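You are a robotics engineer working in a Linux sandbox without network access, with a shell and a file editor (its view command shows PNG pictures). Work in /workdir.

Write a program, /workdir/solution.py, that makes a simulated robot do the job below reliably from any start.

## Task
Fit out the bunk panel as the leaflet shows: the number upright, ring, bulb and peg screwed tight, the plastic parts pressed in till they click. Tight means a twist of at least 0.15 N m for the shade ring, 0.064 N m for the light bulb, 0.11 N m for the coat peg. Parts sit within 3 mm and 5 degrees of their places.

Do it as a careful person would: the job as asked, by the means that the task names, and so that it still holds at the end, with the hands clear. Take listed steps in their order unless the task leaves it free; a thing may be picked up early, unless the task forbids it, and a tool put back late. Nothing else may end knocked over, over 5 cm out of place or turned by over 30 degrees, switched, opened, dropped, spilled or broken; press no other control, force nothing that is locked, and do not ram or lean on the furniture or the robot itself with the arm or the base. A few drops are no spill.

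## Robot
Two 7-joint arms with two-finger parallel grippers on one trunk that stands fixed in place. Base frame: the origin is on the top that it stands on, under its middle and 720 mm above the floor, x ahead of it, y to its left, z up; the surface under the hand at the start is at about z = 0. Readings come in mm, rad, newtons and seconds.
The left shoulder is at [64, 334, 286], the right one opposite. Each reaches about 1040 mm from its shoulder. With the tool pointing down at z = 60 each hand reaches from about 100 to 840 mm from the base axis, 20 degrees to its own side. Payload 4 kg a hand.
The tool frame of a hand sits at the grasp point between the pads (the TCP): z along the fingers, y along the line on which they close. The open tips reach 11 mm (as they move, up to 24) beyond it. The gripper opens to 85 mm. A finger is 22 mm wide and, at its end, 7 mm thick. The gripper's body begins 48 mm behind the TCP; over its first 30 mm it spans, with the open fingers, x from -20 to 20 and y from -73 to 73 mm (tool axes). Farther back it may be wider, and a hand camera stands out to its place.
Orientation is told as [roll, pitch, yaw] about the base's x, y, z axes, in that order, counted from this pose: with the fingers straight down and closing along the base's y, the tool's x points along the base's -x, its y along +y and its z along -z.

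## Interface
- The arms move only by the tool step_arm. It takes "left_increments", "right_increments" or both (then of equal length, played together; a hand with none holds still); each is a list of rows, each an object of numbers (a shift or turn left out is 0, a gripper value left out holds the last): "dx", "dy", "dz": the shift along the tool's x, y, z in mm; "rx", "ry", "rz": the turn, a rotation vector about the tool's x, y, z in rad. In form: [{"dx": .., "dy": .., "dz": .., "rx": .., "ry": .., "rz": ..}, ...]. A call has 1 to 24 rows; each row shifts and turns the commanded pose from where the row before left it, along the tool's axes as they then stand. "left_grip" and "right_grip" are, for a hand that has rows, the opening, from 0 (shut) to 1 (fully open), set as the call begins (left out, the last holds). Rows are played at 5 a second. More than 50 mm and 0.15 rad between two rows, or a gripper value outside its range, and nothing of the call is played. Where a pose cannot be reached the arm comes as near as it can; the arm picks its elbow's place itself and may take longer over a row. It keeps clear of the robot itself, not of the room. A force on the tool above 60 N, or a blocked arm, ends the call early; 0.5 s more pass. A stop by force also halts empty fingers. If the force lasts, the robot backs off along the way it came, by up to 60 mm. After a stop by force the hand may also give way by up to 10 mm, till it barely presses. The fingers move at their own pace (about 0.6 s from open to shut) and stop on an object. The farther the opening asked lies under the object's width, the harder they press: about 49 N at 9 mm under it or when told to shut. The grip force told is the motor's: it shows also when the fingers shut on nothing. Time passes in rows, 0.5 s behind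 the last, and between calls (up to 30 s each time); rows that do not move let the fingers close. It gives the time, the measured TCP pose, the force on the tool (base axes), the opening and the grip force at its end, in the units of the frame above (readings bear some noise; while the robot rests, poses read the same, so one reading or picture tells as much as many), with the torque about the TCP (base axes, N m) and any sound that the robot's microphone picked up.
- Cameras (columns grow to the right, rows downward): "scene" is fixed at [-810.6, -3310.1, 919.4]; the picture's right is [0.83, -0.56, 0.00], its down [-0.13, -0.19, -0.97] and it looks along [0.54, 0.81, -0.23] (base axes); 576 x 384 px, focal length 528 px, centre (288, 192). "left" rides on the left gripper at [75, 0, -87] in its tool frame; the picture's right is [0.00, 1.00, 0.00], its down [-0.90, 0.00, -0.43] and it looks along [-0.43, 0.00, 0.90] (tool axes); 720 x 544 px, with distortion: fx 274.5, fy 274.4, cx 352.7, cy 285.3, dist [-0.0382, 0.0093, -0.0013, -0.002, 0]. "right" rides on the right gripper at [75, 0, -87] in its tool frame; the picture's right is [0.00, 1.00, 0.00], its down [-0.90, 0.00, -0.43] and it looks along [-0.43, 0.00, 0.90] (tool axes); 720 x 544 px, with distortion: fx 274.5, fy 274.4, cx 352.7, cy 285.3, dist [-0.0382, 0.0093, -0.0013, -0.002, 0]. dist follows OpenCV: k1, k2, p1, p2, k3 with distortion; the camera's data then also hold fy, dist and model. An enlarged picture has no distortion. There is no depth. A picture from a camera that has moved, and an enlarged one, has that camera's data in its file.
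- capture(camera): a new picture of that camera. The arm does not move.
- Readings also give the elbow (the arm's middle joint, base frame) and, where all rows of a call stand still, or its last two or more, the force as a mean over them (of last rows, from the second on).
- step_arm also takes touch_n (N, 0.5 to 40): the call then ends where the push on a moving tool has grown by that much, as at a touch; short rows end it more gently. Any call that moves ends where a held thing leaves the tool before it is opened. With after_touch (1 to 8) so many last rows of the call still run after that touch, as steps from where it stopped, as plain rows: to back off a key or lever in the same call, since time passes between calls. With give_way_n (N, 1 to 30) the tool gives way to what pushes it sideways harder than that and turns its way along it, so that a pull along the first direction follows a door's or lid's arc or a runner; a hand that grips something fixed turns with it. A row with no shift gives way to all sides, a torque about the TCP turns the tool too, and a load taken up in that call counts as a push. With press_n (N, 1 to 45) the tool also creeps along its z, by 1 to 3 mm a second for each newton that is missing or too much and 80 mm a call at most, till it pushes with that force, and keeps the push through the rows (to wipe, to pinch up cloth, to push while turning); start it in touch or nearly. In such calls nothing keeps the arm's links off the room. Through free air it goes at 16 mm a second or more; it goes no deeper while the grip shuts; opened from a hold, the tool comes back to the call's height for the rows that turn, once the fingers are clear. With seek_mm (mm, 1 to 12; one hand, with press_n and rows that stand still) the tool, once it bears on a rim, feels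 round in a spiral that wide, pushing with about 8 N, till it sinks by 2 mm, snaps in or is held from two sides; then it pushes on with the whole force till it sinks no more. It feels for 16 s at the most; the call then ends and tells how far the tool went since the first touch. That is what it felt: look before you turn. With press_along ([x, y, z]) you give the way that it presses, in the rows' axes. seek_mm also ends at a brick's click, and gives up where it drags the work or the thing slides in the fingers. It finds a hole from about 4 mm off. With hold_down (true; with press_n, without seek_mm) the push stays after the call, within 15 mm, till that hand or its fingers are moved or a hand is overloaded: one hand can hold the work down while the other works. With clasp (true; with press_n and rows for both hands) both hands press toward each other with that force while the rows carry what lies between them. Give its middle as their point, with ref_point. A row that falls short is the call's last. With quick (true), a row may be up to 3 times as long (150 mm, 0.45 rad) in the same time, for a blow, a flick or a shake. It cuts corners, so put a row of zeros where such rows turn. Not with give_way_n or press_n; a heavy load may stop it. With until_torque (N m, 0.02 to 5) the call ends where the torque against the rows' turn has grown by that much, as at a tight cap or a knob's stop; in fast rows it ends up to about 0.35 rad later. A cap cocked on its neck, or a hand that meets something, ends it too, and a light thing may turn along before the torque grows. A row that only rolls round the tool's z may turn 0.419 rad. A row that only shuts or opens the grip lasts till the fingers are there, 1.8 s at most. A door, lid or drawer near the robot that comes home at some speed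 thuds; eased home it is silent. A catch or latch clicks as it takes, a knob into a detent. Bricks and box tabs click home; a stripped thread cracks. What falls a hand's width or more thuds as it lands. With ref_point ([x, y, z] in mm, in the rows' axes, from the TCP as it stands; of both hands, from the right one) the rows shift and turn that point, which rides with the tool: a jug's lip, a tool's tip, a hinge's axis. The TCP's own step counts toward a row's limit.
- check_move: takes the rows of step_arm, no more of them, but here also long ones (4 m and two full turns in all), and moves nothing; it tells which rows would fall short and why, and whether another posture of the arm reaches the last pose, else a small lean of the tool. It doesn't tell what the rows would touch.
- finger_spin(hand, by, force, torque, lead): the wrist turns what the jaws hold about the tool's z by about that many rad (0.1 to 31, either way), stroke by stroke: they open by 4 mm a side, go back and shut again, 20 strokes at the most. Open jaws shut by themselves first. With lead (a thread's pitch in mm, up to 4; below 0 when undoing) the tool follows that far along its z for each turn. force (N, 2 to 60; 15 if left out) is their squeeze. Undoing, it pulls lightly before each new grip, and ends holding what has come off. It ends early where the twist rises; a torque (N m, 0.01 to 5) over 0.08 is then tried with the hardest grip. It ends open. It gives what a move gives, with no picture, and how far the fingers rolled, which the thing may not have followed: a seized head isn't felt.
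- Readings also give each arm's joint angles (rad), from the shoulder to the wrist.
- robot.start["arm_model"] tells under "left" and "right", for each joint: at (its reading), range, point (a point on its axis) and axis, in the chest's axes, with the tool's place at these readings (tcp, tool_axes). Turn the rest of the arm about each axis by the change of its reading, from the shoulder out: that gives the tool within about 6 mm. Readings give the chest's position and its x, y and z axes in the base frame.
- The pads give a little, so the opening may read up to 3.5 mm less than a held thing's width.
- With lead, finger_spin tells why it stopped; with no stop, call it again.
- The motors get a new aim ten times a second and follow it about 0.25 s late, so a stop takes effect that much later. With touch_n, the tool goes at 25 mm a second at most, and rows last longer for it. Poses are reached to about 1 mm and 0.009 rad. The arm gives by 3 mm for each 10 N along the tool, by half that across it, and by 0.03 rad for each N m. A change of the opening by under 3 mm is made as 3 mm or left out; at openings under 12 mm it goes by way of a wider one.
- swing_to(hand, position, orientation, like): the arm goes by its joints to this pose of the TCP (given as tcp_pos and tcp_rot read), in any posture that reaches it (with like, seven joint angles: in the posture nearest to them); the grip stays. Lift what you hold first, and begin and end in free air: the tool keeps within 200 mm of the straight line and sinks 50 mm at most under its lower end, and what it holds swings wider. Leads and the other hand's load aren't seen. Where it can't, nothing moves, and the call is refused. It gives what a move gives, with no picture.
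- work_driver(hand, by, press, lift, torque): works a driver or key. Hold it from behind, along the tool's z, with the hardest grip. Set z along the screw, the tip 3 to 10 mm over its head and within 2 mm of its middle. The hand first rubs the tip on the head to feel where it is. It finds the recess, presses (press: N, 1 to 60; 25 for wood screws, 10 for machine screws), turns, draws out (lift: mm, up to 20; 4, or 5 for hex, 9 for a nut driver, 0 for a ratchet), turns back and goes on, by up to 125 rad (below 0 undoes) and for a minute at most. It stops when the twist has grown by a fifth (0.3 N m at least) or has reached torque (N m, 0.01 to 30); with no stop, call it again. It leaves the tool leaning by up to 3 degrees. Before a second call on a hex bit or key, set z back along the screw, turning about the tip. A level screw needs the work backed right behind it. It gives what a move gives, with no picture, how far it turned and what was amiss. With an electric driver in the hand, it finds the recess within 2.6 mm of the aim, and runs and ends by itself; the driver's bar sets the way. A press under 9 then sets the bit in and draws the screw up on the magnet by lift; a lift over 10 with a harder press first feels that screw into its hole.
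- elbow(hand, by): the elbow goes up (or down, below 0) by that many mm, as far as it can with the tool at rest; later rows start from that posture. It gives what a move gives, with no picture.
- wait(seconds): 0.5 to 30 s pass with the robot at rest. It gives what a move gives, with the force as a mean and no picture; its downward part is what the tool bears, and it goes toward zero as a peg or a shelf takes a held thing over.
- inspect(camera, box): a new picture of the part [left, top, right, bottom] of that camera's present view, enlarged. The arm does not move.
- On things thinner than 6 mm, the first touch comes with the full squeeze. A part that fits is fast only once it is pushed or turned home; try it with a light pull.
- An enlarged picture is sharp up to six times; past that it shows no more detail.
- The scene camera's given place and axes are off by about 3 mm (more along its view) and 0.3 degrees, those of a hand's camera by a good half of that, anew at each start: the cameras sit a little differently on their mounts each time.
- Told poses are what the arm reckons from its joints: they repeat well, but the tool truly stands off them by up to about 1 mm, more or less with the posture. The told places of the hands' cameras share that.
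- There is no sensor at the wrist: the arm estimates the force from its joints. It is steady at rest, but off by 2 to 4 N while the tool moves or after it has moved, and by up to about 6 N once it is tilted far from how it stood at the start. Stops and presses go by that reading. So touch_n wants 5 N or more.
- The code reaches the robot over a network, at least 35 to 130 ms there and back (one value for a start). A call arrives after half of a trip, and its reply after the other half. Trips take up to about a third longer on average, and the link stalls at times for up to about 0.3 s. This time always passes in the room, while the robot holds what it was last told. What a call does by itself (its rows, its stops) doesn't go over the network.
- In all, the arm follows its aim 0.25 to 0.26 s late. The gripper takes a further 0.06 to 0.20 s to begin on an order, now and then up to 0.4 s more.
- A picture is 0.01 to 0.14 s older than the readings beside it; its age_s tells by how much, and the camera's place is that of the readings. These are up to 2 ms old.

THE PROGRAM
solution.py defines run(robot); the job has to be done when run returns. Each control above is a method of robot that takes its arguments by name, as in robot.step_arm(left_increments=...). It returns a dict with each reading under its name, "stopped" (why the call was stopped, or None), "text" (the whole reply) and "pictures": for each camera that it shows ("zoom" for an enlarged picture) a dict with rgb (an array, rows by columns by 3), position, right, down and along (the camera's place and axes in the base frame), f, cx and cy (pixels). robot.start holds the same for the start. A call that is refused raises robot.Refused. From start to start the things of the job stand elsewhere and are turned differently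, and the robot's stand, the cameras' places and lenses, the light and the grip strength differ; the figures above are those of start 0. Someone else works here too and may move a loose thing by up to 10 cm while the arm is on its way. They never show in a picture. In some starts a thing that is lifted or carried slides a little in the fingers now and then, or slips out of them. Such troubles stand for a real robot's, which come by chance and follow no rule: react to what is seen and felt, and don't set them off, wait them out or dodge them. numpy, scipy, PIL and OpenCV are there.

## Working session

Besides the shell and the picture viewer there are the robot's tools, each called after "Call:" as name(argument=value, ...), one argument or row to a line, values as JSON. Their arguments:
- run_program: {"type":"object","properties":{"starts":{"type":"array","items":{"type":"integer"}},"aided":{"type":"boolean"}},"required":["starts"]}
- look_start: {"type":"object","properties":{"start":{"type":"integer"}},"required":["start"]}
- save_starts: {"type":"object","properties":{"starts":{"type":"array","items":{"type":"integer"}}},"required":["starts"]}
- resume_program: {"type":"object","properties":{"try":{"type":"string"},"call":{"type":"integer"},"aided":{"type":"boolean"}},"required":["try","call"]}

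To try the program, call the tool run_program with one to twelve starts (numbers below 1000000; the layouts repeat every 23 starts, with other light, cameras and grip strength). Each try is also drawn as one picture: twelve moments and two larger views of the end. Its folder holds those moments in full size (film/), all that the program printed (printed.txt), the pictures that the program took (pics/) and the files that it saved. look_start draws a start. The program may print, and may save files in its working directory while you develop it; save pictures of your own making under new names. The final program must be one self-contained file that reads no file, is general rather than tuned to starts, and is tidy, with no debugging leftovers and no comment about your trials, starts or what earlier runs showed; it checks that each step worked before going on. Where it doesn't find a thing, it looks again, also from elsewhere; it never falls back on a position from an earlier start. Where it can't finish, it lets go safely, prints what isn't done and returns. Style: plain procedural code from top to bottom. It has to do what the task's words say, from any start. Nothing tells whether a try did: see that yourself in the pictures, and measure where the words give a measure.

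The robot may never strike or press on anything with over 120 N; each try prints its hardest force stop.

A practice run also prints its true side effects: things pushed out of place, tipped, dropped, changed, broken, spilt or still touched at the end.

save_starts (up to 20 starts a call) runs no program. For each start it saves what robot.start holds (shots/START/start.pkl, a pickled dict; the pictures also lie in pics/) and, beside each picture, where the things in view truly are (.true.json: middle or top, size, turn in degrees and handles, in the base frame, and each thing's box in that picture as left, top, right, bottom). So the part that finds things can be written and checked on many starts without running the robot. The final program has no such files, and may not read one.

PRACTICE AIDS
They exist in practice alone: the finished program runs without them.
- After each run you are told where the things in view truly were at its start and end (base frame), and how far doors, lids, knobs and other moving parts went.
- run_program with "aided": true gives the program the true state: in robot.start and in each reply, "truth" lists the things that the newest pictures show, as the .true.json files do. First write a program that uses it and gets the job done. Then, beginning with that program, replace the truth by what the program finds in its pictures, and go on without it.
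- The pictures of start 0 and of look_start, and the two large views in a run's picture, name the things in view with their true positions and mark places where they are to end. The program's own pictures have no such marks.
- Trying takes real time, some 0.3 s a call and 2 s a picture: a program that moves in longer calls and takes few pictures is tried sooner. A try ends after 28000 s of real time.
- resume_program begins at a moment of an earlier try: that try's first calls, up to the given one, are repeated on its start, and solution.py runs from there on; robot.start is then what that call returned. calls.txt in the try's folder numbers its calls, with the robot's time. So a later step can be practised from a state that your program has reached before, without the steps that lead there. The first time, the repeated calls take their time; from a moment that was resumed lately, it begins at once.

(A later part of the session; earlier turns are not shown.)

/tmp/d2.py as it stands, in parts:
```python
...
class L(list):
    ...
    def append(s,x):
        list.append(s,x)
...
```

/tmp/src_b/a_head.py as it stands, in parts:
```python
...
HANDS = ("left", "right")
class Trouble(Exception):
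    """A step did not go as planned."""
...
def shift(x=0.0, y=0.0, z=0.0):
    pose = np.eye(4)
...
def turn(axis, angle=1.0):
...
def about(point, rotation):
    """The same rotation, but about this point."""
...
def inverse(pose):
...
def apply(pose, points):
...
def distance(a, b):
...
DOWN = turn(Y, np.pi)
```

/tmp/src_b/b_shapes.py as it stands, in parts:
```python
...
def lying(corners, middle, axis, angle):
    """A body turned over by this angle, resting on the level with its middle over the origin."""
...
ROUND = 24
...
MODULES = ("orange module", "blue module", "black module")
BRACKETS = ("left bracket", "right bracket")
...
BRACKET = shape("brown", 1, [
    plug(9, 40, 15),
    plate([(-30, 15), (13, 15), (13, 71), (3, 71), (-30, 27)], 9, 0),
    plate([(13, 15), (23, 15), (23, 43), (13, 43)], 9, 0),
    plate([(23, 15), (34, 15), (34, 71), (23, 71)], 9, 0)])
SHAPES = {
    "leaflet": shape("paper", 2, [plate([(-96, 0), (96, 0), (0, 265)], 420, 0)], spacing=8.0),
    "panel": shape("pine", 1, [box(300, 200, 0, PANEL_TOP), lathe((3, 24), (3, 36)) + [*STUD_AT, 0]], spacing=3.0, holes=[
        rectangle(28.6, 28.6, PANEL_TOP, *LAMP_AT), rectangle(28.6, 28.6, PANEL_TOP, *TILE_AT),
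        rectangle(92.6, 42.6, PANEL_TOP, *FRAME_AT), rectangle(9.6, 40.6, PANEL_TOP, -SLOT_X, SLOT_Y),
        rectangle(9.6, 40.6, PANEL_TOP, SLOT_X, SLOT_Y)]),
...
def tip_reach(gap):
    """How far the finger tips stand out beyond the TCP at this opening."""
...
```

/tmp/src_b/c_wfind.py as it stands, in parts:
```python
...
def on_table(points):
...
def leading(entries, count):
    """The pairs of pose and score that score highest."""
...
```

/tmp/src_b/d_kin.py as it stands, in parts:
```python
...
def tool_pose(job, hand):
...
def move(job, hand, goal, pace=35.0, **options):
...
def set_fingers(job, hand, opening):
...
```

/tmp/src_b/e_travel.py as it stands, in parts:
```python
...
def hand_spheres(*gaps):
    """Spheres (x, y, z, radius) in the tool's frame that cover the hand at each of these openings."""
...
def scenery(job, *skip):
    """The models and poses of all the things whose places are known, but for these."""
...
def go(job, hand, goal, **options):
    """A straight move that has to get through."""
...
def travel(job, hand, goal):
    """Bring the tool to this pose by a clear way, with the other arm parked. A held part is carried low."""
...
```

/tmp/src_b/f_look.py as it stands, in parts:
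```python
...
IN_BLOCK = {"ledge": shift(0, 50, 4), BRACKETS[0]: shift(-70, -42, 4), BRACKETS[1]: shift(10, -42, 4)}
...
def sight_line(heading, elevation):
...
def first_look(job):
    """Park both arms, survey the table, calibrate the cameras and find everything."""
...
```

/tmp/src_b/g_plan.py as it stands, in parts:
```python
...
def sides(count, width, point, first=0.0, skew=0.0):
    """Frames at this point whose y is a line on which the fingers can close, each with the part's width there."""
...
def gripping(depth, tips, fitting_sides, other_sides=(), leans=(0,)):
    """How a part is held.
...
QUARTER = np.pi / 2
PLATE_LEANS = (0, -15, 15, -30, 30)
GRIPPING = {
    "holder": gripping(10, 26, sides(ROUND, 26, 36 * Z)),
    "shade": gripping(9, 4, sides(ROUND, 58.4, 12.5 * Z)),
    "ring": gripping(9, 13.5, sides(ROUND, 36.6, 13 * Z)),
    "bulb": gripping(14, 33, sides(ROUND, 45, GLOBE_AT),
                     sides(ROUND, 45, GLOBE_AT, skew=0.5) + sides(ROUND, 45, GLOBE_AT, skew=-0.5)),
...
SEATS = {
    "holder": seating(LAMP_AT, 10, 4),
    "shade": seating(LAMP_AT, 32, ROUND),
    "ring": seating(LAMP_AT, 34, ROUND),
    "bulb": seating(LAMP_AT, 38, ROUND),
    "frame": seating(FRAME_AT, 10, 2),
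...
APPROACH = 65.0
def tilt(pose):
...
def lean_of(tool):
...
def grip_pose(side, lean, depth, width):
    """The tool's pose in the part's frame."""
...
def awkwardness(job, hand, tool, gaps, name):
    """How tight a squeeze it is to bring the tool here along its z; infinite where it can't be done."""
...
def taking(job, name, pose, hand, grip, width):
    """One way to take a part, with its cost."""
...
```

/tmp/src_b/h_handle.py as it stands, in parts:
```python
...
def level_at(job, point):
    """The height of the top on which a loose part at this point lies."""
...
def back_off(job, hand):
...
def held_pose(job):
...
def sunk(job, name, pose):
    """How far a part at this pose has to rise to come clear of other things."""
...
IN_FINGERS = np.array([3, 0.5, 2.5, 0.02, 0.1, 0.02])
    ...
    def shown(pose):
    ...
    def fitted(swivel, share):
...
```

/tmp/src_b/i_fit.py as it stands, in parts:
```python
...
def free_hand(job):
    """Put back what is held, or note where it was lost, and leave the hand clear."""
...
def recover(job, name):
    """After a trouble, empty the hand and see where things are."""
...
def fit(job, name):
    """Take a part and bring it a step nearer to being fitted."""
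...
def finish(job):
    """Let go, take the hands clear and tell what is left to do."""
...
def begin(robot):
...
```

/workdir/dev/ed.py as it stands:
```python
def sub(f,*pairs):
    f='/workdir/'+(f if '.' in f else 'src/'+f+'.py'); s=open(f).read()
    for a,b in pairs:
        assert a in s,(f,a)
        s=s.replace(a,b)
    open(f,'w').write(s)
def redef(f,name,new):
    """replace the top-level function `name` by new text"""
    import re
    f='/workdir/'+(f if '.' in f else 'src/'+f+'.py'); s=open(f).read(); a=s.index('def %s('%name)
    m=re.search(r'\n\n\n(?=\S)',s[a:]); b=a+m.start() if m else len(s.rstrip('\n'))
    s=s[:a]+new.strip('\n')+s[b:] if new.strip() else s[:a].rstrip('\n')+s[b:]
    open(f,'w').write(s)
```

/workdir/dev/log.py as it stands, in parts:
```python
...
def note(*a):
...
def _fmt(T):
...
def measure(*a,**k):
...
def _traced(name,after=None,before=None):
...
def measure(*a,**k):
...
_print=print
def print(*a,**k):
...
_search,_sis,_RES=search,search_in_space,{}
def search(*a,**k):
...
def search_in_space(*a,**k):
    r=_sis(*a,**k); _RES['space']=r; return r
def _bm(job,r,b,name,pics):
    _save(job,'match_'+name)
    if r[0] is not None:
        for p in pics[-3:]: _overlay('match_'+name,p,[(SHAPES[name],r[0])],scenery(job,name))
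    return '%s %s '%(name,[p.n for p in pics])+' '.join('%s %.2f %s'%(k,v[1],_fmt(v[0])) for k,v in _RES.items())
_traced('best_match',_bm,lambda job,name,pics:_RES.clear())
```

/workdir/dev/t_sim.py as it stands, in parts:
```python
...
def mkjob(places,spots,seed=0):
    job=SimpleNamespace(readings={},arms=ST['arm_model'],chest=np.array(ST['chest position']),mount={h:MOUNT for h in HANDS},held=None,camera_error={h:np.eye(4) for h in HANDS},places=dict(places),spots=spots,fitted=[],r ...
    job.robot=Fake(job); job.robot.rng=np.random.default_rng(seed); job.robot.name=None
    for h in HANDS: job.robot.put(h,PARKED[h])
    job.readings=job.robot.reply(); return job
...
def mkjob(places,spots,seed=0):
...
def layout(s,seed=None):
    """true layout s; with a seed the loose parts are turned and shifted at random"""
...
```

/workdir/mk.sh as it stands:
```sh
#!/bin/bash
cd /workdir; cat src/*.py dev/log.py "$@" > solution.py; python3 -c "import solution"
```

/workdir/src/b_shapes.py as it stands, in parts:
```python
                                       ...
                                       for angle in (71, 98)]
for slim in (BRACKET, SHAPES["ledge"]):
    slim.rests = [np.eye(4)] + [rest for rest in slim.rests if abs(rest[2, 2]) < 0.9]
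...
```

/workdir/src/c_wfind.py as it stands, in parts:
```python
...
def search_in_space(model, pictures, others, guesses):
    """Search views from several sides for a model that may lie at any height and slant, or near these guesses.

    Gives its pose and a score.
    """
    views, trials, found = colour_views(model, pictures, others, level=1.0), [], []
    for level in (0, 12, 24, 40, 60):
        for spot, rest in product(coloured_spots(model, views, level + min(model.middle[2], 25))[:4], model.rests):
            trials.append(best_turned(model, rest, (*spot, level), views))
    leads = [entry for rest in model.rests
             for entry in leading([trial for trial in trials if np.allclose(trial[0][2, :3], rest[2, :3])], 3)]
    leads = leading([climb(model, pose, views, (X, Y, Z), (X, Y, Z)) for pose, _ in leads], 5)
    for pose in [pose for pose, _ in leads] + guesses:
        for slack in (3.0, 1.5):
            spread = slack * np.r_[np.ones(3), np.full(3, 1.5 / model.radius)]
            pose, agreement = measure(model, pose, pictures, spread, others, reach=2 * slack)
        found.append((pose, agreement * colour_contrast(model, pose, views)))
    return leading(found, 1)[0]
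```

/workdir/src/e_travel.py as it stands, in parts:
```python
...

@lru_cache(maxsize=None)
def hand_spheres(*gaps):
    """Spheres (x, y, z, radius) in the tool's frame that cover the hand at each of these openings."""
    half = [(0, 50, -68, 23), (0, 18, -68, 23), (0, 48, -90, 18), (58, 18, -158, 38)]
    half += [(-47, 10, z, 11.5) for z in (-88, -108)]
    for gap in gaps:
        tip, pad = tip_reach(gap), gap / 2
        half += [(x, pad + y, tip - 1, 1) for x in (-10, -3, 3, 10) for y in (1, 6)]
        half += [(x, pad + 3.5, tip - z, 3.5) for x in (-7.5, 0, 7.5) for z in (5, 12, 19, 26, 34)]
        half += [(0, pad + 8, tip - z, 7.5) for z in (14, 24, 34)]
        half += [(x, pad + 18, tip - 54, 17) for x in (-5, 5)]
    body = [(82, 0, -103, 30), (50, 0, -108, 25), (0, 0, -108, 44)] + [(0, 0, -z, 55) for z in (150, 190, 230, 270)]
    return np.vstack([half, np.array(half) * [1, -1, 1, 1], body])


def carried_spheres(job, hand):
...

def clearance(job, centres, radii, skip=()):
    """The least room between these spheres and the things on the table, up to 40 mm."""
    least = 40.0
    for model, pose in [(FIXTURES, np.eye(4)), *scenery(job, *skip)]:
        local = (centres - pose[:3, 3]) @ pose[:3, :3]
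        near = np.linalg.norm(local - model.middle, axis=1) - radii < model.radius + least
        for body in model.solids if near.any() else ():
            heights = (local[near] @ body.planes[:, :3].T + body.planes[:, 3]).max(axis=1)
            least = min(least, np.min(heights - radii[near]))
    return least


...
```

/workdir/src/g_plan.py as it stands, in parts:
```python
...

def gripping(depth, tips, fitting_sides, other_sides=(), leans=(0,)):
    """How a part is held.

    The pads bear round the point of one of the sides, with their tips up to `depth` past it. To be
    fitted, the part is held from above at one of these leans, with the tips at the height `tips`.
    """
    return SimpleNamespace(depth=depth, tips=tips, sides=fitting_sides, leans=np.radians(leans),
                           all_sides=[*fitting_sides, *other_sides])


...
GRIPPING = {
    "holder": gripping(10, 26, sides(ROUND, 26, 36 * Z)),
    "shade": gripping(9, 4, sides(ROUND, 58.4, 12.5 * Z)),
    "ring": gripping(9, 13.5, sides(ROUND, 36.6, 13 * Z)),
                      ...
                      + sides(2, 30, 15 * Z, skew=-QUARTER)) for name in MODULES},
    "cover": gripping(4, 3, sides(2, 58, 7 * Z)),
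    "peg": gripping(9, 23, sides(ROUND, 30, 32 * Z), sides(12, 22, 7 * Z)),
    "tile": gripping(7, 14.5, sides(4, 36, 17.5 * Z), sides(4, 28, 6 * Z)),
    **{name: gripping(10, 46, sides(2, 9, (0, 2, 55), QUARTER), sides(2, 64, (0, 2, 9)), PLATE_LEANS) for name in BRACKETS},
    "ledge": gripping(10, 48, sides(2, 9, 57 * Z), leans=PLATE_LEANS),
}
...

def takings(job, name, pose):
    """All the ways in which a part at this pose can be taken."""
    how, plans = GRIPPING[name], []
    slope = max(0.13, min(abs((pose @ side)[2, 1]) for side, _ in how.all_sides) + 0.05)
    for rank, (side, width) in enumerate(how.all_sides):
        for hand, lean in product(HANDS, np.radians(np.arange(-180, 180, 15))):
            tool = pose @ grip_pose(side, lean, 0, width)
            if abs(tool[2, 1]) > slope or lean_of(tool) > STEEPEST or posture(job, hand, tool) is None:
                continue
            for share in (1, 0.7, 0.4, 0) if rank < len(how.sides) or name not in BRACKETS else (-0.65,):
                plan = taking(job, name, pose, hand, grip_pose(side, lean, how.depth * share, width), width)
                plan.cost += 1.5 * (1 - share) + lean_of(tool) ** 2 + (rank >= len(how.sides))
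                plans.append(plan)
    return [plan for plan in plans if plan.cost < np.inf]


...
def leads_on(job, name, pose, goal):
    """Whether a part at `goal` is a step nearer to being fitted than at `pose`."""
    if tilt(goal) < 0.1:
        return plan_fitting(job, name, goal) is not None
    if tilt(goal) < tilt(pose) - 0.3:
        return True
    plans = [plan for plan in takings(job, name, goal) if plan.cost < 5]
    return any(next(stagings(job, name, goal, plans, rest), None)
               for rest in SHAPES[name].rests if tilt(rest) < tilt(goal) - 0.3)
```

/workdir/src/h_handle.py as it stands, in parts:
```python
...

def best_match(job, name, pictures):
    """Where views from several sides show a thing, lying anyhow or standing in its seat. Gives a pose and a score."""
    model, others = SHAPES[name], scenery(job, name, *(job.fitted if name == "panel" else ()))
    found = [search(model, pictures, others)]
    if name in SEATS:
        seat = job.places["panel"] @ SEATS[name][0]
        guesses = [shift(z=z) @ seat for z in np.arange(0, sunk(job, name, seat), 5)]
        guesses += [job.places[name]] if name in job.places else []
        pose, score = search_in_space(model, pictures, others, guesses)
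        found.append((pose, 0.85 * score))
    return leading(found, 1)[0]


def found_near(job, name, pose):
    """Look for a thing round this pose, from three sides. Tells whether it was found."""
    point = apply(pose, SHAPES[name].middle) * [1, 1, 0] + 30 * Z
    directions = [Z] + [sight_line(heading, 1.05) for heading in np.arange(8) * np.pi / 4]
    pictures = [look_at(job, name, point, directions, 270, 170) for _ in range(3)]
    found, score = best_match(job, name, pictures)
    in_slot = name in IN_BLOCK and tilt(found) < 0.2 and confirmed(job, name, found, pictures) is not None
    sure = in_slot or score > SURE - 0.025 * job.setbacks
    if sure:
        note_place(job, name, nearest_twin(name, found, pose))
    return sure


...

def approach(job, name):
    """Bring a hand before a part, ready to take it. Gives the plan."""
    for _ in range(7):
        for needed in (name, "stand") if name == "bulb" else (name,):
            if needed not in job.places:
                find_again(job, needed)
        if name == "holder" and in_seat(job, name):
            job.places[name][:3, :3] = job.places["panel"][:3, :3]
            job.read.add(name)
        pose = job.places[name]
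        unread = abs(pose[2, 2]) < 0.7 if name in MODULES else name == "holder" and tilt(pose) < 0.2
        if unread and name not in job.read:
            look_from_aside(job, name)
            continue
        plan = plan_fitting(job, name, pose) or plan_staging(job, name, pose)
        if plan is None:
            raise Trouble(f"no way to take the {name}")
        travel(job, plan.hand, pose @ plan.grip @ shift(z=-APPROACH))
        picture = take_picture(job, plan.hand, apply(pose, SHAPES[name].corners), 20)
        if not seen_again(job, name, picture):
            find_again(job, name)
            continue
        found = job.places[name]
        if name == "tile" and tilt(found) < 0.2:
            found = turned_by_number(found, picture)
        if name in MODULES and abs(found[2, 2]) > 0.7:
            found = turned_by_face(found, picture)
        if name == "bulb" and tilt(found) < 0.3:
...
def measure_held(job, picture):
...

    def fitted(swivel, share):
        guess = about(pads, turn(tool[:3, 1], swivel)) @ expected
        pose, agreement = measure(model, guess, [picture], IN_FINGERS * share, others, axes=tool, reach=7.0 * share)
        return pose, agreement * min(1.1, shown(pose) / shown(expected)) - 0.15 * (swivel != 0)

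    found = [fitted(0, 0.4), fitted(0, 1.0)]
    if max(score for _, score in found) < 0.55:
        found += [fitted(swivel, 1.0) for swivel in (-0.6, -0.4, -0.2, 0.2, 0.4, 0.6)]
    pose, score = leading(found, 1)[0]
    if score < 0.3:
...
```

View /workdir/v/a.png

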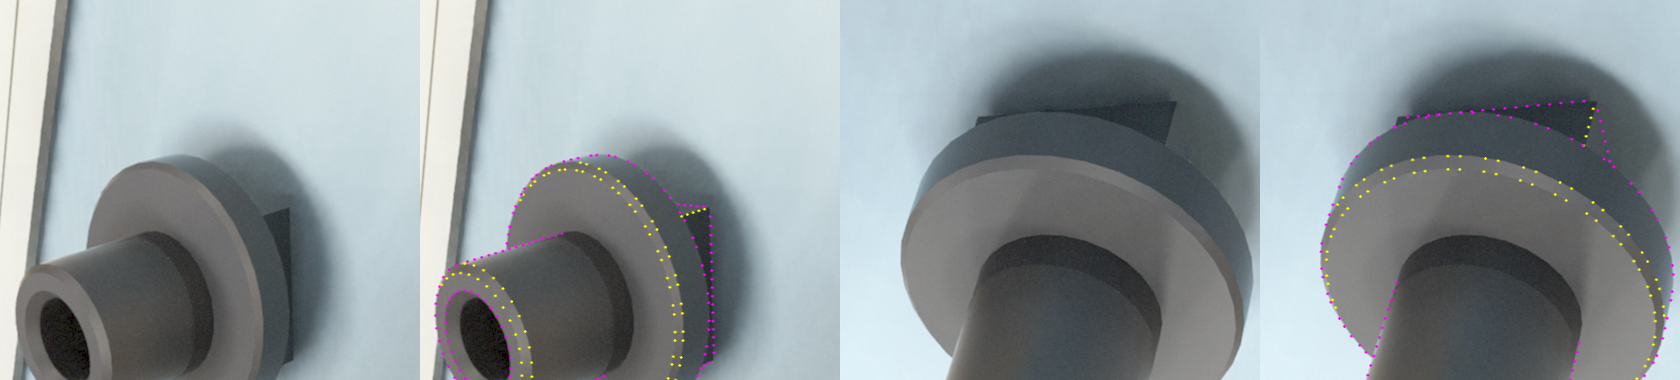

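```bash
cd /workdir; export OMP_NUM_THREADS=1; cat > /tmp/e.py <<'E'
exec(open('/workdir/dev/ed.py').read())
sub('e_travel',('''def clearance(job, centres, radii, skip=()):''','''def outside(model, points):
    """About how far outside a model each of these points in its frame lies."""
    return np.min([(points @ body.planes[:, :3].T + body.planes[:, 3]).max(axis=1) for body in model.solids], axis=0)


def clearance(job, centres, radii, skip=()):'''),
('''        for body in model.solids if near.any() else ():
            heights = (local[near] @ body.planes[:, :3].T + body.planes[:, 3]).max(axis=1)
            least = min(least, np.min(heights - radii[near]))
''','''        if near.any():
            least = min(least, np.min(outside(model, local[near]) - radii[near]))
'''))
redef('g_plan','gripping','''def gripping(depth, tips, fitting_sides, other_sides=(), leans=(0,), flat=False):
    """How a part is held.

    The pads bear round the point of one of the sides, with their tips up to `depth` past it. A flat part
    may also be held by just a corner of the pads. To be fitted, the part is held from above at one of
    these leans, with the tips at the height `tips`.
    """
    depths = [depth * share for share in (1, 0.7, 0.4, 0)] + ([-2, -3.5, -5, -6.5] if flat else [])
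    return SimpleNamespace(depths=depths, tips=tips, sides=fitting_sides, leans=np.radians(leans),
                           all_sides=[*fitting_sides, *other_sides])
''')
sub('g_plan',
('gripping(10, 26, sides(ROUND, 26, 36 * Z)),','gripping(10, 26, sides(ROUND, 26, 36 * Z), sides(ROUND, 48, 18 * Z)),'),
('gripping(9, 4, sides(ROUND, 58.4, 12.5 * Z)),','gripping(9, 4, sides(ROUND, 58.4, 12.5 * Z), sides(12, 58, 6.5 * Z), flat=True),'),
('gripping(4, 3, sides(2, 58, 7 * Z)),','gripping(4, 3, sides(2, 58, 7 * Z), flat=True),'),
('sides(4, 28, 6 * Z)),','sides(4, 28, 6 * Z), flat=True),'),
('''sides(2, 64, (0, 2, 9)), PLATE_LEANS) for name in BRACKETS},''','''sides(2, 64, (0, 2, 9)), PLATE_LEANS, True)
       for name in BRACKETS},'''),
('''    "ledge": gripping(10, 48, sides(2, 9, 57 * Z), leans=PLATE_LEANS),''','''    "ledge": gripping(10, 48, sides(2, 9, 57 * Z), sides(2, 68, 34 * Z, skew=QUARTER), PLATE_LEANS, True),'''),
('''def takings(job, name, pose):''','''@lru_cache(maxsize=None)
def grips_well(name, rank, lean, depth):
    """Whether the open fingers pass the part itself, and the shut ones bear on it with enough of their pads."""
    model, (side, width) = SHAPES[name], GRIPPING[name].all_sides[rank]
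    if name == "frame":
        return abs(lean) < 0.6
    grip, shut, opened = grip_pose(side, lean, depth, width), hand_spheres(round(width)), hand_spheres(round(width + 9))
    for spheres, back, least in [(shut, 0, -1.0)] + [(opened, back, 1.0) for back in range(0, 40, 4)]:
        if np.min(outside(model, apply(grip @ shift(z=-back), spheres[:, :3])) - spheres[:, 3]) < least:
            return False
    pad = np.array(list(product(range(-10, 11), [width / 2], tip_reach(width) - np.arange(0.5, 30))))
    return all(np.sum(outside(model, apply(grip, pad * [1, sign, 1])) < 1) > 25 for sign in (-1, 1))


def takings(job, name, pose):'''),
('''            for share in (1, 0.7, 0.4, 0) if rank < len(how.sides) or name not in BRACKETS else (-0.65,):
                plan = taking(job, name, pose, hand, grip_pose(side, lean, how.depth * share, width), width)
                plan.cost += 1.5 * (1 - share) + lean_of(tool) ** 2 + (rank >= len(how.sides))
                plans.append(plan)
''','''            for depth in (depth for depth in how.depths if grips_well(name, rank, lean, depth)):
                plan = taking(job, name, pose, hand, grip_pose(side, lean, depth, width), width)
                shallow = 1.5 * (1 - max(depth, 0) / how.depths[0]) - 0.1 * min(depth, 0)
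                plan.cost += shallow + lean_of(tool) ** 2 + (rank >= len(how.sides))
                plans.append(plan)
'''),
('if plan.cost < 5]','if plan.cost < 7]'))
sub('h_handle',('''    def fitted(swivel, share):
        guess = about(pads, turn(tool[:3, 1], swivel)) @ expected
        pose, agreement = measure(model, guess, [picture], IN_FINGERS * share, others, axes=tool, reach=7.0 * share)
        return pose, agreement * min(1.1, shown(pose) / shown(expected)) - 0.15 * (swivel != 0)

    found = [fitted(0, 0.4), fitted(0, 1.0)]
    if max(score for _, score in found) < 0.55:
        found += [fitted(swivel, 1.0) for swivel in (-0.6, -0.4, -0.2, 0.2, 0.4, 0.6)]
''','''    def fitted(guess, share, doubt):
        pose, agreement = measure(model, guess, [picture], IN_FINGERS * share, others, axes=tool, reach=7.0 * share)
        return pose, agreement * min(1.1, shown(pose) / shown(expected)) - doubt

    found = [fitted(expected, share, 0.0) for share in (0.4, 1.0)]
    if max(score for _, score in found) < 0.6:
        slips = [about(pads, turn(tool[:3, 1], swivel)) for swivel in (-0.6, -0.4, -0.2, 0.2, 0.4, 0.6)]
        slips += [shift(*(x * tool[:3, 0] + z * tool[:3, 2])) for x in (-14, -7, 0, 7, 14) for z in (0, 7, 14)]
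        found += [fitted(slip @ expected, 1.0, 0.15) for slip in slips]
'''))
redef('h_handle','best_match','''def best_match(job, name, pictures, expected=None):
    """Where views from several sides show a thing, lying anyhow or standing in its seat. Gives a pose and a score.

    Views that were aimed at an expected pose say less about places far from it.
    """
    model, others = SHAPES[name], scenery(job, name, *(job.fitted if name == "panel" else ()))
    found = [search(model, pictures, others)]
    if name in SEATS:
        seat = job.places["panel"] @ SEATS[name][0]
        guesses = [shift(z=z) @ seat for z in np.arange(0, sunk(job, name, seat), 5)]
        guesses += [] if expected is None else [expected]
        found += [(pose, 0.85 * score * believable(job, name, pose))
                  for pose, score in search_in_space(model, pictures, others, guesses)]
    if expected is not None:
        found = [(pose, score / 2 if score and distance(pose, expected) > 170 else score) for pose, score in found]
    return leading(found, 1)[0]
''')
sub('h_handle',('''def best_match(job''','''def believable(job, name, pose):
    """1 for a pose at which a part rests on something, less where it would float, and 0 off the table or in it."""
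    points = apply(pose, SHAPES[name].edges[:, 0])
    if not on_table(points) or points[:, 2].min() < -5:
        return 0.0
    return 1.0 if min(points[:, 2].min(), clearance(job, points, np.zeros(len(points)), [name])) < 5 else 0.6


def best_match(job'''),
('found, score = best_match(job, name, pictures)\n','found, score = best_match(job, name, pictures, pose)\n'),
('in_slot = name in IN_BLOCK and tilt(found) < 0.2','in_slot = name in IN_BLOCK and score > 0 and tilt(found) < 0.2'))
sub('c_wfind',('''    Gives its pose and a score.
    """
    views, trials''','''    Gives the likely poses, each with a score.
    """
    views, trials'''),('    return leading(found, 1)[0]\n','    return found\n'))
s=open('/workdir/dev/log.py').read()
s=s.replace("_RES['space']=r; return r","_RES['space']=leading(r,1)[0]; return r").replace("def _bm(job,r,b,name,pics):","def _bm(job,r,b,name,pics,exp=None):").replace("lambda job,name,pics:_RES.clear()","lambda job,*a:_RES.clear()").replace("for k,v in _RES.items())","for k,v in _RES.items())+' => %.2f'%r[1]")
open('/workdir/dev/log.py','w').write(s)
E
python3 /tmp/e.py; cat > /tmp/k6.py <<'E'
exec(open('/workdir/dev/tv.py').read())
for name,how in GRIPPING.items():
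    if name in MODULES[1:] or name==BRACKETS[1]: continue
    print(name,'rests',[round(np.degrees(tilt(r))) for r in SHAPES[name].rests])
    seen=set()
    for rank,(side,w) in enumerate(how.all_sides):
        key=(w,round(side[2,1],2))
        if key in seen: continue
        seen.add(key)
        print('   w%.0f'%w,' '.join('%d:%s'%(l,''.join('+' if grips_well(name,rank,np.radians(l),d) else '.' for d in how.depths)) for l in range(0,181,30)))
E
python3 /tmp/k6.py
```

```text
holder rests [0, 51, 113, 180]
   w26 0:++++ 30:.+++ 60:.+++ 90:++++ 120:.... 150:.... 180:....
   w48 0:++++ 30:++++ 60:++++ 90:++++ 120:++++ 150:++++ 180:++++
shade rests [0, 85, 180]
   w58 0:+++..... 30:++++.... 60:+++++... 90:++++++.. 120:+++++++. 150:++++++++ 180:++++++++
   w58 0:+++++++. 30:+++++++. 60:+++++++. 90:+++++++. 120:++++++.. 150:++++++.. 180:++++++..
ring rests [0, 90, 180]
   w37 0:++++ 30:++++ 60:++++ 90:++++ 120:++++ 150:++++ 180:++++
bulb rests [0, 71, 98]
   w45 0:++++ 30:++++ 60:++++ 90:++++ 120:++++ 150:++++ 180:++++
   w45 0:++++ 30:++++ 60:++++ 90:++++ 120:++++ 150:++++ 180:....
   w45 0:++++ 30:++++ 60:++++ 90:++++ 120:++++ 150:++++ 180:....
frame rests [0, 180]
   w4 0:++++ 30:++++ 60:.... 90:.... 120:.... 150:.... 180:....
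orange module rests [0, 90, 180, 90]
   w32 0:++++ 30:++++ 60:++++ 90:++++ 120:++++ 150:++++ 180:++++
   w24 0:++++ 30:++++ 60:++++ 90:++++ 120:++++ 150:++++ 180:++++
   w30 0:++++ 30:++++ 60:++++ 90:++++ 120:++++ 150:++++ 180:++++
   w30 0:++++ 30:++++ 60:++++ 90:++++ 120:++++ 150:++++ 180:++++
cover rests [0, 90, 180, 90]
   w58 0:++++++.. 30:++++++++ 60:++++++++ 90:++++++++ 120:++++++++ 150:++++++++ 180:+++++++.
peg rests [0, 82, 180]
   w30 0:++++ 30:++++ 60:++++ 90:++++ 120:++++ 150:++++ 180:++++
   w22 0:.... 30:.... 60:++++ 90:++++ 120:++++ 150:++++ 180:++++
tile rests [0, 71, 180]
   w36 0:++++++.. 30:++++++++ 60:++++++++ 90:++++++++ 120:++++++++ 150:++++++++ 180:++++++..
   w28 0:........ 30:........ 60:........ 90:........ 120:........ 150:...+++++ 180:.+++++..
left bracket rests [0, 90, 90, 54, 127, 90, 44]
   w9 0:++++++++ 30:++++++++ 60:++++++++ 90:++++++++ 120:++++++++ 150:++++++++ 180:++++++++
   w64 0:...+++++ 30:++++++++ 60:++++++++ 90:++++.... 120:+++..... 150:++...... 180:+.......
ledge rests [0, 90, 90]
   w9 0:++++++++ 30:++++++++ 60:...+++++ 90:........ 120:........ 150:........ 180:++++++++
   w68 0:++++++.. 30:++++++++ 60:........ 90:........ 120:........ 150:++++++++ 180:++++++..
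```

```bash
cd /workdir; export OMP_NUM_THREADS=1; cat > dev/t_drop.py <<'E'
"""dry run: parts dropped at random in each of their rests. usage: t_drop.py N name[:rest] ..."""
import sys; A=sys.argv[1:]; sys.argv=['x']
exec(open('/workdir/dev/t_sim.py').read())
N=int(A[0])
def case(name,rest,seed):
    rng=np.random.default_rng(seed); pl,spots=layout(int(rng.integers(23)),0); m=SHAPES[name]
    done=list(SEATS)[:list(SEATS).index(name)]
    for n in done: pl[n]=pl['panel']@SEATS[n][0]
    a=apply(pl.pop(name),m.middle)[:2]; b=(pl['panel']@SEATS[name][0])[:2,3]; tmp=SimpleNamespace(places=pl)
    for i in range(3000):
        c=a+rng.random()*(b-a)+rng.normal(size=2)*(35+i/20)
        p=shift(*c,level_at(tmp,np.r_[c,0]))@turn(Z,rng.uniform(0,6.28))@rest
        pts=apply(p,m.edges[::3,0])
        if on_table(pts) and clearance(tmp,pts+1.5*Z,np.zeros(len(pts)))>1 and c[0]>60: break
    pl[name]=p; job=mkjob(pl,spots,seed); job.fitted=done; job.fast=set(done); job.read={'frame'}; job.trace=[]
    return job
for a in A[1:]:
    name,_,r=a.partition(':'); name=[n for n in SEATS if n.startswith(name)][0]
    for k,rest in enumerate(SHAPES[name].rests):
        if r and str(k) not in r: continue
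        res=[]; t=time.time()
        for seed in range(N):
            job=case(name,rest,seed); why='many'
            for go_ in range(8):
                try: fit(job,name)
                except Trouble as e: why=str(e)[:9]; break
                if name in job.fitted: break
            res.append((str(go_+1) if name in job.fitted else '[%d:%s@%d]'%(seed,why,go_))+''.join('!'+b for b in set(job.robot.bad) if b.startswith(('hit','short'))))
        print(name,k,'tilt %.0f'%np.degrees(tilt(rest)),' '.join(res),'%.0fs'%(time.time()-t),flush=True)
E
(timeout 570 python3 dev/t_drop.py 8 holder ledge ring peg > /tmp/s1.txt 2>&1 & timeout 570 python3 dev/t_drop.py 8 left:012 cover tile shade  > /tmp/s2.txt 2>&1; wait); cat /tmp/s1.txt /tmp/s2.txt | cut -c1-260
```

```text
holder 0 tilt 0 1 1 1 1 1 1 1 1 9s
holder 1 tilt 51 2 2 2 2 2 2 2 2 29s
holder 2 tilt 113 3 3 3 3 3 3 2 3 42s
holder 3 tilt 180 5 3 5 4 4 4 4 4 97s
ledge 0 tilt 0 1 1 2 2 1 1 1 1 12s
ledge 1 tilt 90 2 2 2 3 2 2 2 3 30s
ledge 2 tilt 90 [0:no way to@0] 3 3 3 3 [5:no way to@0] [6:no way to@0] [7:no way to@0] 41s
ring 0 tilt 0 1 1 1 1 1 1 1 1 6s
ring 1 tilt 90 2 3 2 2 3 3 2 2 32s
ring 2 tilt 180 4 3 4 4 4 4 3 4 78s
peg 0 tilt 0 1 1 2 2 1 1 1 1 14s
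peg 1 tilt 82 2 2 3 [3:no way to@0] 2 2 2 2 31s
peg 2 tilt 180 3 4 3 4 4 4 3 3 97s
left bracket 0 tilt 0 1 1 1 1 1 1 1 1 7s
left bracket 1 tilt 90 [0:no way to@0] 2 3 [3:no way to@0] [4:no way to@0] [5:no way to@0] 2 3 17s
left bracket 2 tilt 90 3 2 3 [3:no way to@0] [4:no way to@0] [5:no way to@0] 2 2 20s
cover 0 tilt 0 1 2 1 1 1 1 2 1 7s
cover 1 tilt 90 2 3 3 2 2 2 2 2 29s
cover 2 tilt 180 3 4 4 3 3 3 4 3 46s
cover 3 tilt 90 [0:no way to@0] [1:no way to@0] [2:no way to@0] [3:no way to@0] [4:no way to@0] [5:no way to@0] [6:no way to@0] [7:no way to@0] 1s
tile 0 tilt 0 2 2 1 1 1 1 2 1 11s
tile 1 tilt 71 3 3 2 2 3 3 2 2 35s
tile 2 tilt 180 [0:no way to@0] [1:no way to@0] [2:no way to@0] [3:no way to@0] [4:no way to@0] [5:no way to@0] [6:no way to@0] [7:no way to@0] 191s
shade 0 tilt 0 2 1 1 2 1 1 2 1 20s
shade 1 tilt 85 2 2 3 3 2 2 2 2 49s
shade 2 tilt 180 4 4 3 4 3 3 4 3 98s
```

```bash
cd /workdir; export OMP_NUM_THREADS=1; cat > /tmp/e.py <<'E'
exec(open('/workdir/dev/ed.py').read())
sub('b_shapes',('for slim in (BRACKET','SHAPES["tile"].rests.append(lying(SHAPES["tile"].corners, SHAPES["tile"].middle, Y, np.pi / 2))\nfor slim in (BRACKET'))
sub('h_handle',('''def approach(job, name):''','''def ways_out(job, name):
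    """Shifts that would slide a loose part away from what stands round it, the most promising first."""
    pose, model = job.places[name], SHAPES[name]
    middle, outline, ways = apply(pose, model.middle), apply(pose, model.edges[::3, 0]), []
    level, radii = level_at(job, middle), np.zeros(len(outline))
    for heading in np.arange(16) * np.pi / 8 if clearance(job, outline, radii, [name]) > -4 else ():
        way = 60 * sight_line(heading, 0)
        rooms = [clearance(job, outline + share * way, radii, [name, "panel", "block"] if level else [name])
                 for share in np.linspace(0, 1, 7)]
        if min(rooms) > min(rooms[0], 2) - 1.5 and on_table(outline + 1.5 * way) and level_at(job, middle + 1.3 * way) == level:
            nearest = min((np.linalg.norm((middle + way)[:2] - spot) for spot in job.spots), default=0)
            ways.append((way, np.mean(rooms) - 0.2 * nearest + 3 * job.setbacks * job.random.random()))
    return [way for way, _ in leading(ways, 8)]


def drag(job, name):
    """Draw a part that the fingers can't get round into the open, with their shut tips pressed on its top."""
    pose, model = job.places[name], SHAPES[name]
    plumb = apply(pose, model.middle) + np.arange(60)[:, None] * Z
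    top = plumb[np.flatnonzero(outside(model, apply(inverse(pose), plumb)) < 1).max(initial=0)]
    tools = [(hand, shift(*top + 11 * np.sin(lean) * Z) @ turn(Z, yaw) @ turn(Y, lean) @ DOWN @ shift(z=-tip_reach(0)))
             for hand, yaw, lean in product(HANDS, np.arange(12) * np.pi / 6, (0, 0.35, -0.35, 0.7, -0.7))]
    for way in ways_out(job, name):
        costs = [sum(awkwardness(job, hand, shift(*share * way) @ tool, (0,), name) for share in (0, 0.5, 1))
                 + 3 * lean_of(tool) for hand, tool in tools]
        if min(costs) < np.inf:
            hand, tool = tools[np.argmin(costs)]
            travel(job, hand, tool @ shift(z=-APPROACH))
            set_fingers(job, hand, 0)
            go(job, hand, shift(z=8) @ tool, pace=15)
            move(job, hand, shift(z=-6) @ tool, pace=3, touch_n=6)
            move(job, hand, shift(*way) @ tool_pose(job, hand), pace=4, press_n=7,
                 press_along=(tool[:3, :3].T @ -Z).tolist())
            job.places[name] = shift(*way) @ pose
            go(job, hand, shift(z=20) @ tool_pose(job, hand), pace=8)
            return back_off(job, hand)


def approach(job, name):'''),
('''        if plan is None:
            raise Trouble(f"no way''','''        if plan is None:
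            if name in job.cornered:
                drag(job, name)
            job.cornered.add(name)
            raise Trouble(f"no way'''))
sub('i_fit',('''        fitted=[],''','''        cornered=set(),  # parts that the fingers could not get round
        fitted=[],'''))
s=open('/workdir/dev/t_sim.py').read()
s=s.replace("doubted=set(),eyes","doubted=set(),cornered=set(),eyes"); open('/workdir/dev/t_sim.py','w').write(s)
s=open('/workdir/dev/t_drop.py').read()
s=s.replace("except Trouble as e: why=str(e)[:9]; break","except Trouble as e:\n                    why=str(e)[:9]; job.setbacks=min(max(0,go_-2),4)\n                    if 'no way to' not in str(e): break").replace("job=case(name,rest,seed);","job=case(name,rest,seed); job.robot.name=name;").replace('range(8):','range(10):')
open('/workdir/dev/t_drop.py','w').write(s)
E
python3 /tmp/e.py; (timeout 570 python3 dev/t_drop.py 8 ledge:2 peg:1 tile:2 > /tmp/s1.txt 2>&1 & timeout 570 python3 dev/t_drop.py 12 left:12   > /tmp/s2.txt 2>&1; wait); cat /tmp/s1.txt /tmp/s2.txt | cut -c1-260
```

```text
ledge 2 tilt 90 6 3 3 3 3 [5:no way to@9] 5 [7:no way to@9] 130s
peg 1 tilt 82 2 2 3 5 2 2 2 2 35s
tile 2 tilt 180 3 4 5 3 5!hit-5(tile) 3 4 3 57s
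left bracket 1 tilt 90 5 2 3 8 [4:no way to@9] 6 2 3 [8:no way to@9] [9:no way to@9] [10:no way to@9] 3 53s
left bracket 2 tilt 90 3 2 3 4 [4:no way to@9] 5 2 2 [8:no way to@9] 3 5 3 49s
```

```bash
cd /workdir; export OMP_NUM_THREADS=1; cat > /tmp/k7.py <<'E'
import sys; sys.argv=['x','0']
exec(open('/workdir/dev/t_drop.py').read())
for name,k,seeds in (('left bracket',1,(4,8,9,10)),('ledge',2,(5,7))):
  for seed in seeds:
    job=case(name,SHAPES[name].rests[k],seed); job.robot.name=name; m=SHAPES[name]; L=[]
    for i in range(4):
        pose=job.places[name]; pts=apply(pose,m.edges[::3,0])
        near={n:round(clearance(SimpleNamespace(places={n:v}),pts,np.zeros(len(pts)))) for n,v in job.places.items() if n!=name}
        fx=round(clearance(SimpleNamespace(places={}),pts,np.zeros(len(pts))))
        L.append('%s t%d w%d fx%d %s'%(apply(pose,m.middle).round(),len(takings(job,name,pose)),len(ways_out(job,name)),fx,{n:v for n,v in near.items() if v<fx}))
        drag(job,name)
        if distance(pose,job.places[name])<1: break
    print(name,seed,' -> '.join(L))
E
python3 /tmp/k7.py
```

```text
left bracket 4 [164. 291.  23.] t0 w2 fx29 {'block': 0} -> [206. 333.  23.] t0 w1 fx40 {'block': 0, 'ledge': 23, 'right bracket': 6} -> [164. 291.  23.] t0 w2 fx29 {'block': 0} -> [206. 333.  23.] t0 w1 fx40 {'block': 0, 'ledge': 23, 'right bracket': 6}
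left bracket 8 [254. 425.  23.] t0 w4 fx40 {'block': 0, 'ledge': 3, 'right bracket': 18} -> [212. 467.  23.] t0 w2 fx40 {'block': 0} -> [254. 425.  23.] t0 w4 fx40 {'block': 0, 'ledge': 3, 'right bracket': 18} -> [212. 467.  23.] t0 w2 fx40 {'block': 0}
left bracket 9 [255. 317.  29.] t0 w4 fx40 {'panel': 0, 'shade': 32, 'holder': 36} -> [311. 340.  29.] t0 w3 fx40 {'panel': 0, 'shade': 3, 'holder': 8, 'bulb': 25, 'ring': 13} -> [251. 340.  29.] t0 w4 fx40 {'panel': 0, 'block': 30, 'ledge': 39} -> [311. 340.  29.] t0 w3 fx40 {'panel': 0, 'shade': 3, 'holder': 8, 'bulb': 25, 'ring': 13}
left bracket 10 [214. 435.  23.] t0 w4 fx40 {'block': 0, 'ledge': 18, 'right bracket': 11} -> [191. 491.  23.] t0 w3 fx40 {'block': 0} -> [214. 435.  23.] t0 w4 fx40 {'block': 0, 'ledge': 18, 'right bracket': 11} -> [191. 491.  23.] t0 w3 fx40 {'block': 0}
ledge 5 [221. -57.  29.] t4 w0 fx40 {'panel': 2, 'block': 35, 'cover': 2, 'frame': 4, 'tile': 29, 'orange module': 15, 'blue module': 24, 'peg': 8, 'left bracket': 5, 'right bracket': 12}
ledge 7 [212. 161.  29.] t0 w0 fx40 {'panel': 0, 'shade': 3, 'tile': 10, 'holder': 7, 'bulb': 24, 'ring': 13, 'peg': 12, 'left bracket': 2}
```

```bash
cd /workdir; export OMP_NUM_THREADS=1; cat > /tmp/e.py <<'E'
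exec(open('/workdir/dev/ed.py').read())
sub('h_handle',('''        if min(rooms) > min(rooms[0], 2) - 1.5 and on_table(outline + 1.5 * way) and level_at(job, middle + 1.3 * way) == level:
            nearest = min((np.linalg.norm((middle + way)[:2] - spot) for spot in job.spots), default=0)
            ways.append((way, np.mean(rooms) - 0.2 * nearest + 3 * job.setbacks * job.random.random()))
''','''        if min(rooms) > min(rooms[0], 2) - 1.5 and on_table(outline + 1.5 * way):
            to_bare_spot = min((np.linalg.norm((middle + way)[:2] - spot) for spot in job.spots), default=0)
            from_before = min(np.linalg.norm(middle + way - before) for before in job.cornered[name])
            over_edge = level_at(job, middle + 1.3 * way) != level
            ways.append((way, np.mean(rooms) - 0.2 * to_bare_spot + from_before - 25 * over_edge))
'''),('return [way for way, _ in leading(ways, 8)]','return [way for way, _ in leading(ways, 16)]'),
('''            if name in job.cornered:
                drag(job, name)
            job.cornered.add(name)
''','''            job.cornered.setdefault(name, []).append(apply(pose, SHAPES[name].middle))
            if len(job.cornered[name]) > 1:
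                drag(job, name)
'''))
sub('i_fit',('cornered=set(),  # parts that the fingers could not get round','cornered={},  # the places at which the fingers could not get round a part'))
s=open('/workdir/dev/t_sim.py').read()
s=s.replace("cornered=set()","cornered={}"); open('/workdir/dev/t_sim.py','w').write(s)
E
python3 /tmp/e.py; (timeout 570 python3 dev/t_sim.py 19:1 1:2 4:3 0 2 8 17 > /tmp/s1.txt 2>&1 & timeout 570 python3 dev/t_drop.py 12 left:12 bulb:1 orange:1  > /tmp/s2.txt 2>&1; wait); cat /tmp/s1.txt /tmp/s2.txt | cut -c1-260; cat dev/resume.py; ls dev/e*.py | tail -3
```

```text
19:1 cpu 35 sim 1129 high 127 takes 23 {'rrt18': 5, 'hit-5(bulb)': 9, 'hit-10(bulb)': 13} {'no way to take the frame.': 2} All parts are fitted.
1:2 cpu 34 sim 1184 high 98 takes 23 {'rrt18': 2, 'hit-5(blue module)': 2, 'hit-10(blue module)': 9, 'hit-15(blue module)': 1} {'no way to take the black module.': 2} All parts are fitted.
4:3 cpu 40 sim 1234 high 99 takes 25 {'rrt18': 2, 'LADENcovfly0': 1} {} All parts are fitted.
0 cpu 27 sim 1065 high 97 takes 23 {} {} All parts are fitted.
2 cpu 49 sim 1173 high 313 takes 25 {'rrt18': 4, 'LADENholfly100': 1, 'LADENpegfly340': 1, 'LADENpegfly220': 1, 'LADENtilrrt12': 1} {} All parts are fitted.
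8 cpu 32 sim 1124 high 139 takes 25 {'LADENbulfly170': 1, 'rrt18': 1} {} All parts are fitted.
17 cpu 42 sim 1230 high 97 takes 26 {'rrt18': 5} {} All parts are fitted.
left bracket 1 tilt 90 5 2 3 8 8!hit-5(left bracket) 6 2 3 6 5 5 3 55s
left bracket 2 tilt 90 3 2 3 4 [4:no way to@9]!hit-5(left bracket) 5 2 2 8 3 5 3 52s
bulb 1 tilt 71 2 2 2 2!hit-5(bulb)!hit-15(bulb)!hit-10(bulb) 2 2 2 2 2 2 2 2 46s
orange module 1 tilt 90 2 3 3 2 2 2 3 2 2 3 2 2 53s
"""usage: resume.py jobpickle -> prints python source that defines _resumed(robot)"""
import sys,base64,zlib
b=base64.b64encode(zlib.compress(open(sys.argv[1],'rb').read())).decode()
n=int(sys.argv[1].split('job_')[1][:3])
print('''
def _resumed(robot):
    import base64,zlib
    d=_pickle.loads(zlib.decompress(base64.b64decode(%r)))
    _N[0]=%d
    job=SimpleNamespace(**d); job.robot=robot; job.readings=dict(robot.start)
    return job
'''%(b,n))
dev/e8.py
dev/e9.py
dev/ed.py
```

```bash
cd /workdir; export OMP_NUM_THREADS=1; cat > dev/e40.py <<'E'

# ---- stress test of the recovery: parts are let fall during a carry
import sys as _sys
_DUE=set(); _rng=[None]; _SUM=[]
CHANCE={'holder':.5,'shade':.3,'ring':.5,'bulb':.3,'frame':.4,'cover':.4,'peg':.4,'tile':.4,'ledge':1.0,**{n:.25 for n in MODULES},**{n:.7 for n in BRACKETS}}
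_play=play
def play(job,hand,rows,opening=None,**o):
    if job.held is not None and job.held.name in _DUE and _sys._getframe(1).f_code.co_name=='creep' and len(rows)>5:
        _DUE.discard(job.held.name); k=int(_rng[0].integers(2,len(rows)-2))
        _play(job,hand,rows[:k]); note('FORCED DROP',job.held.name,_fmt(held_pose(job)))
        _play(job,hand,rows[k:k+3],min(85,job.held.width+(8 if job.held.name=='frame' else 14)))
        _SUM.append('v'); raise Trouble('forced drop')
    return _play(job,hand,rows,opening,**o)
_traced('drag',lambda job,r,b,name:'%s %s -> %s'%(name,_fmt(b),_fmt(job.places[name])),lambda job,name:job.places[name])
GROUPS=[['holder','shade','ring','bulb'],['frame',*MODULES,'cover'],['peg'],['tile'],[*BRACKETS,'ledge']]
def fit_group(job,names):
    goes,troubled=dict.fromkeys(names,0),False
    while any(n not in job.fitted for n in names):
        name=next(n for n in names if n not in job.fitted); goes[name]+=1
        if goes[name]==1: _SUM.append(' '+name[:4])
        if goes[name]>14: _SUM.append('FAILED'); return
        job.setbacks=min(max(0,goes[name]-3),4)
        try:
            if troubled: recover(job,name)
            troubled=False; fit(job,name); _SUM.append('+')
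        except (Trouble,job.robot.Refused) as t:
            note('PRINT',t); troubled=True; _SUM.append('x'*('forced' not in str(t)))
def _run(robot):
    job=begin(robot); first_look(job)
    _rng[0]=np.random.default_rng(int(abs(job.places['panel'][0,3])*1e4))
    _DUE.update(n for n in SEATS if _rng[0].random()<CHANCE[n])
    for g in GROUPS:
        fit_group(job,g)
        if job.held is not None: free_hand(job)
    _print(''.join(_SUM)); finish(job)
E
./mk.sh dev/e40.py
```

```text
(no output)
```

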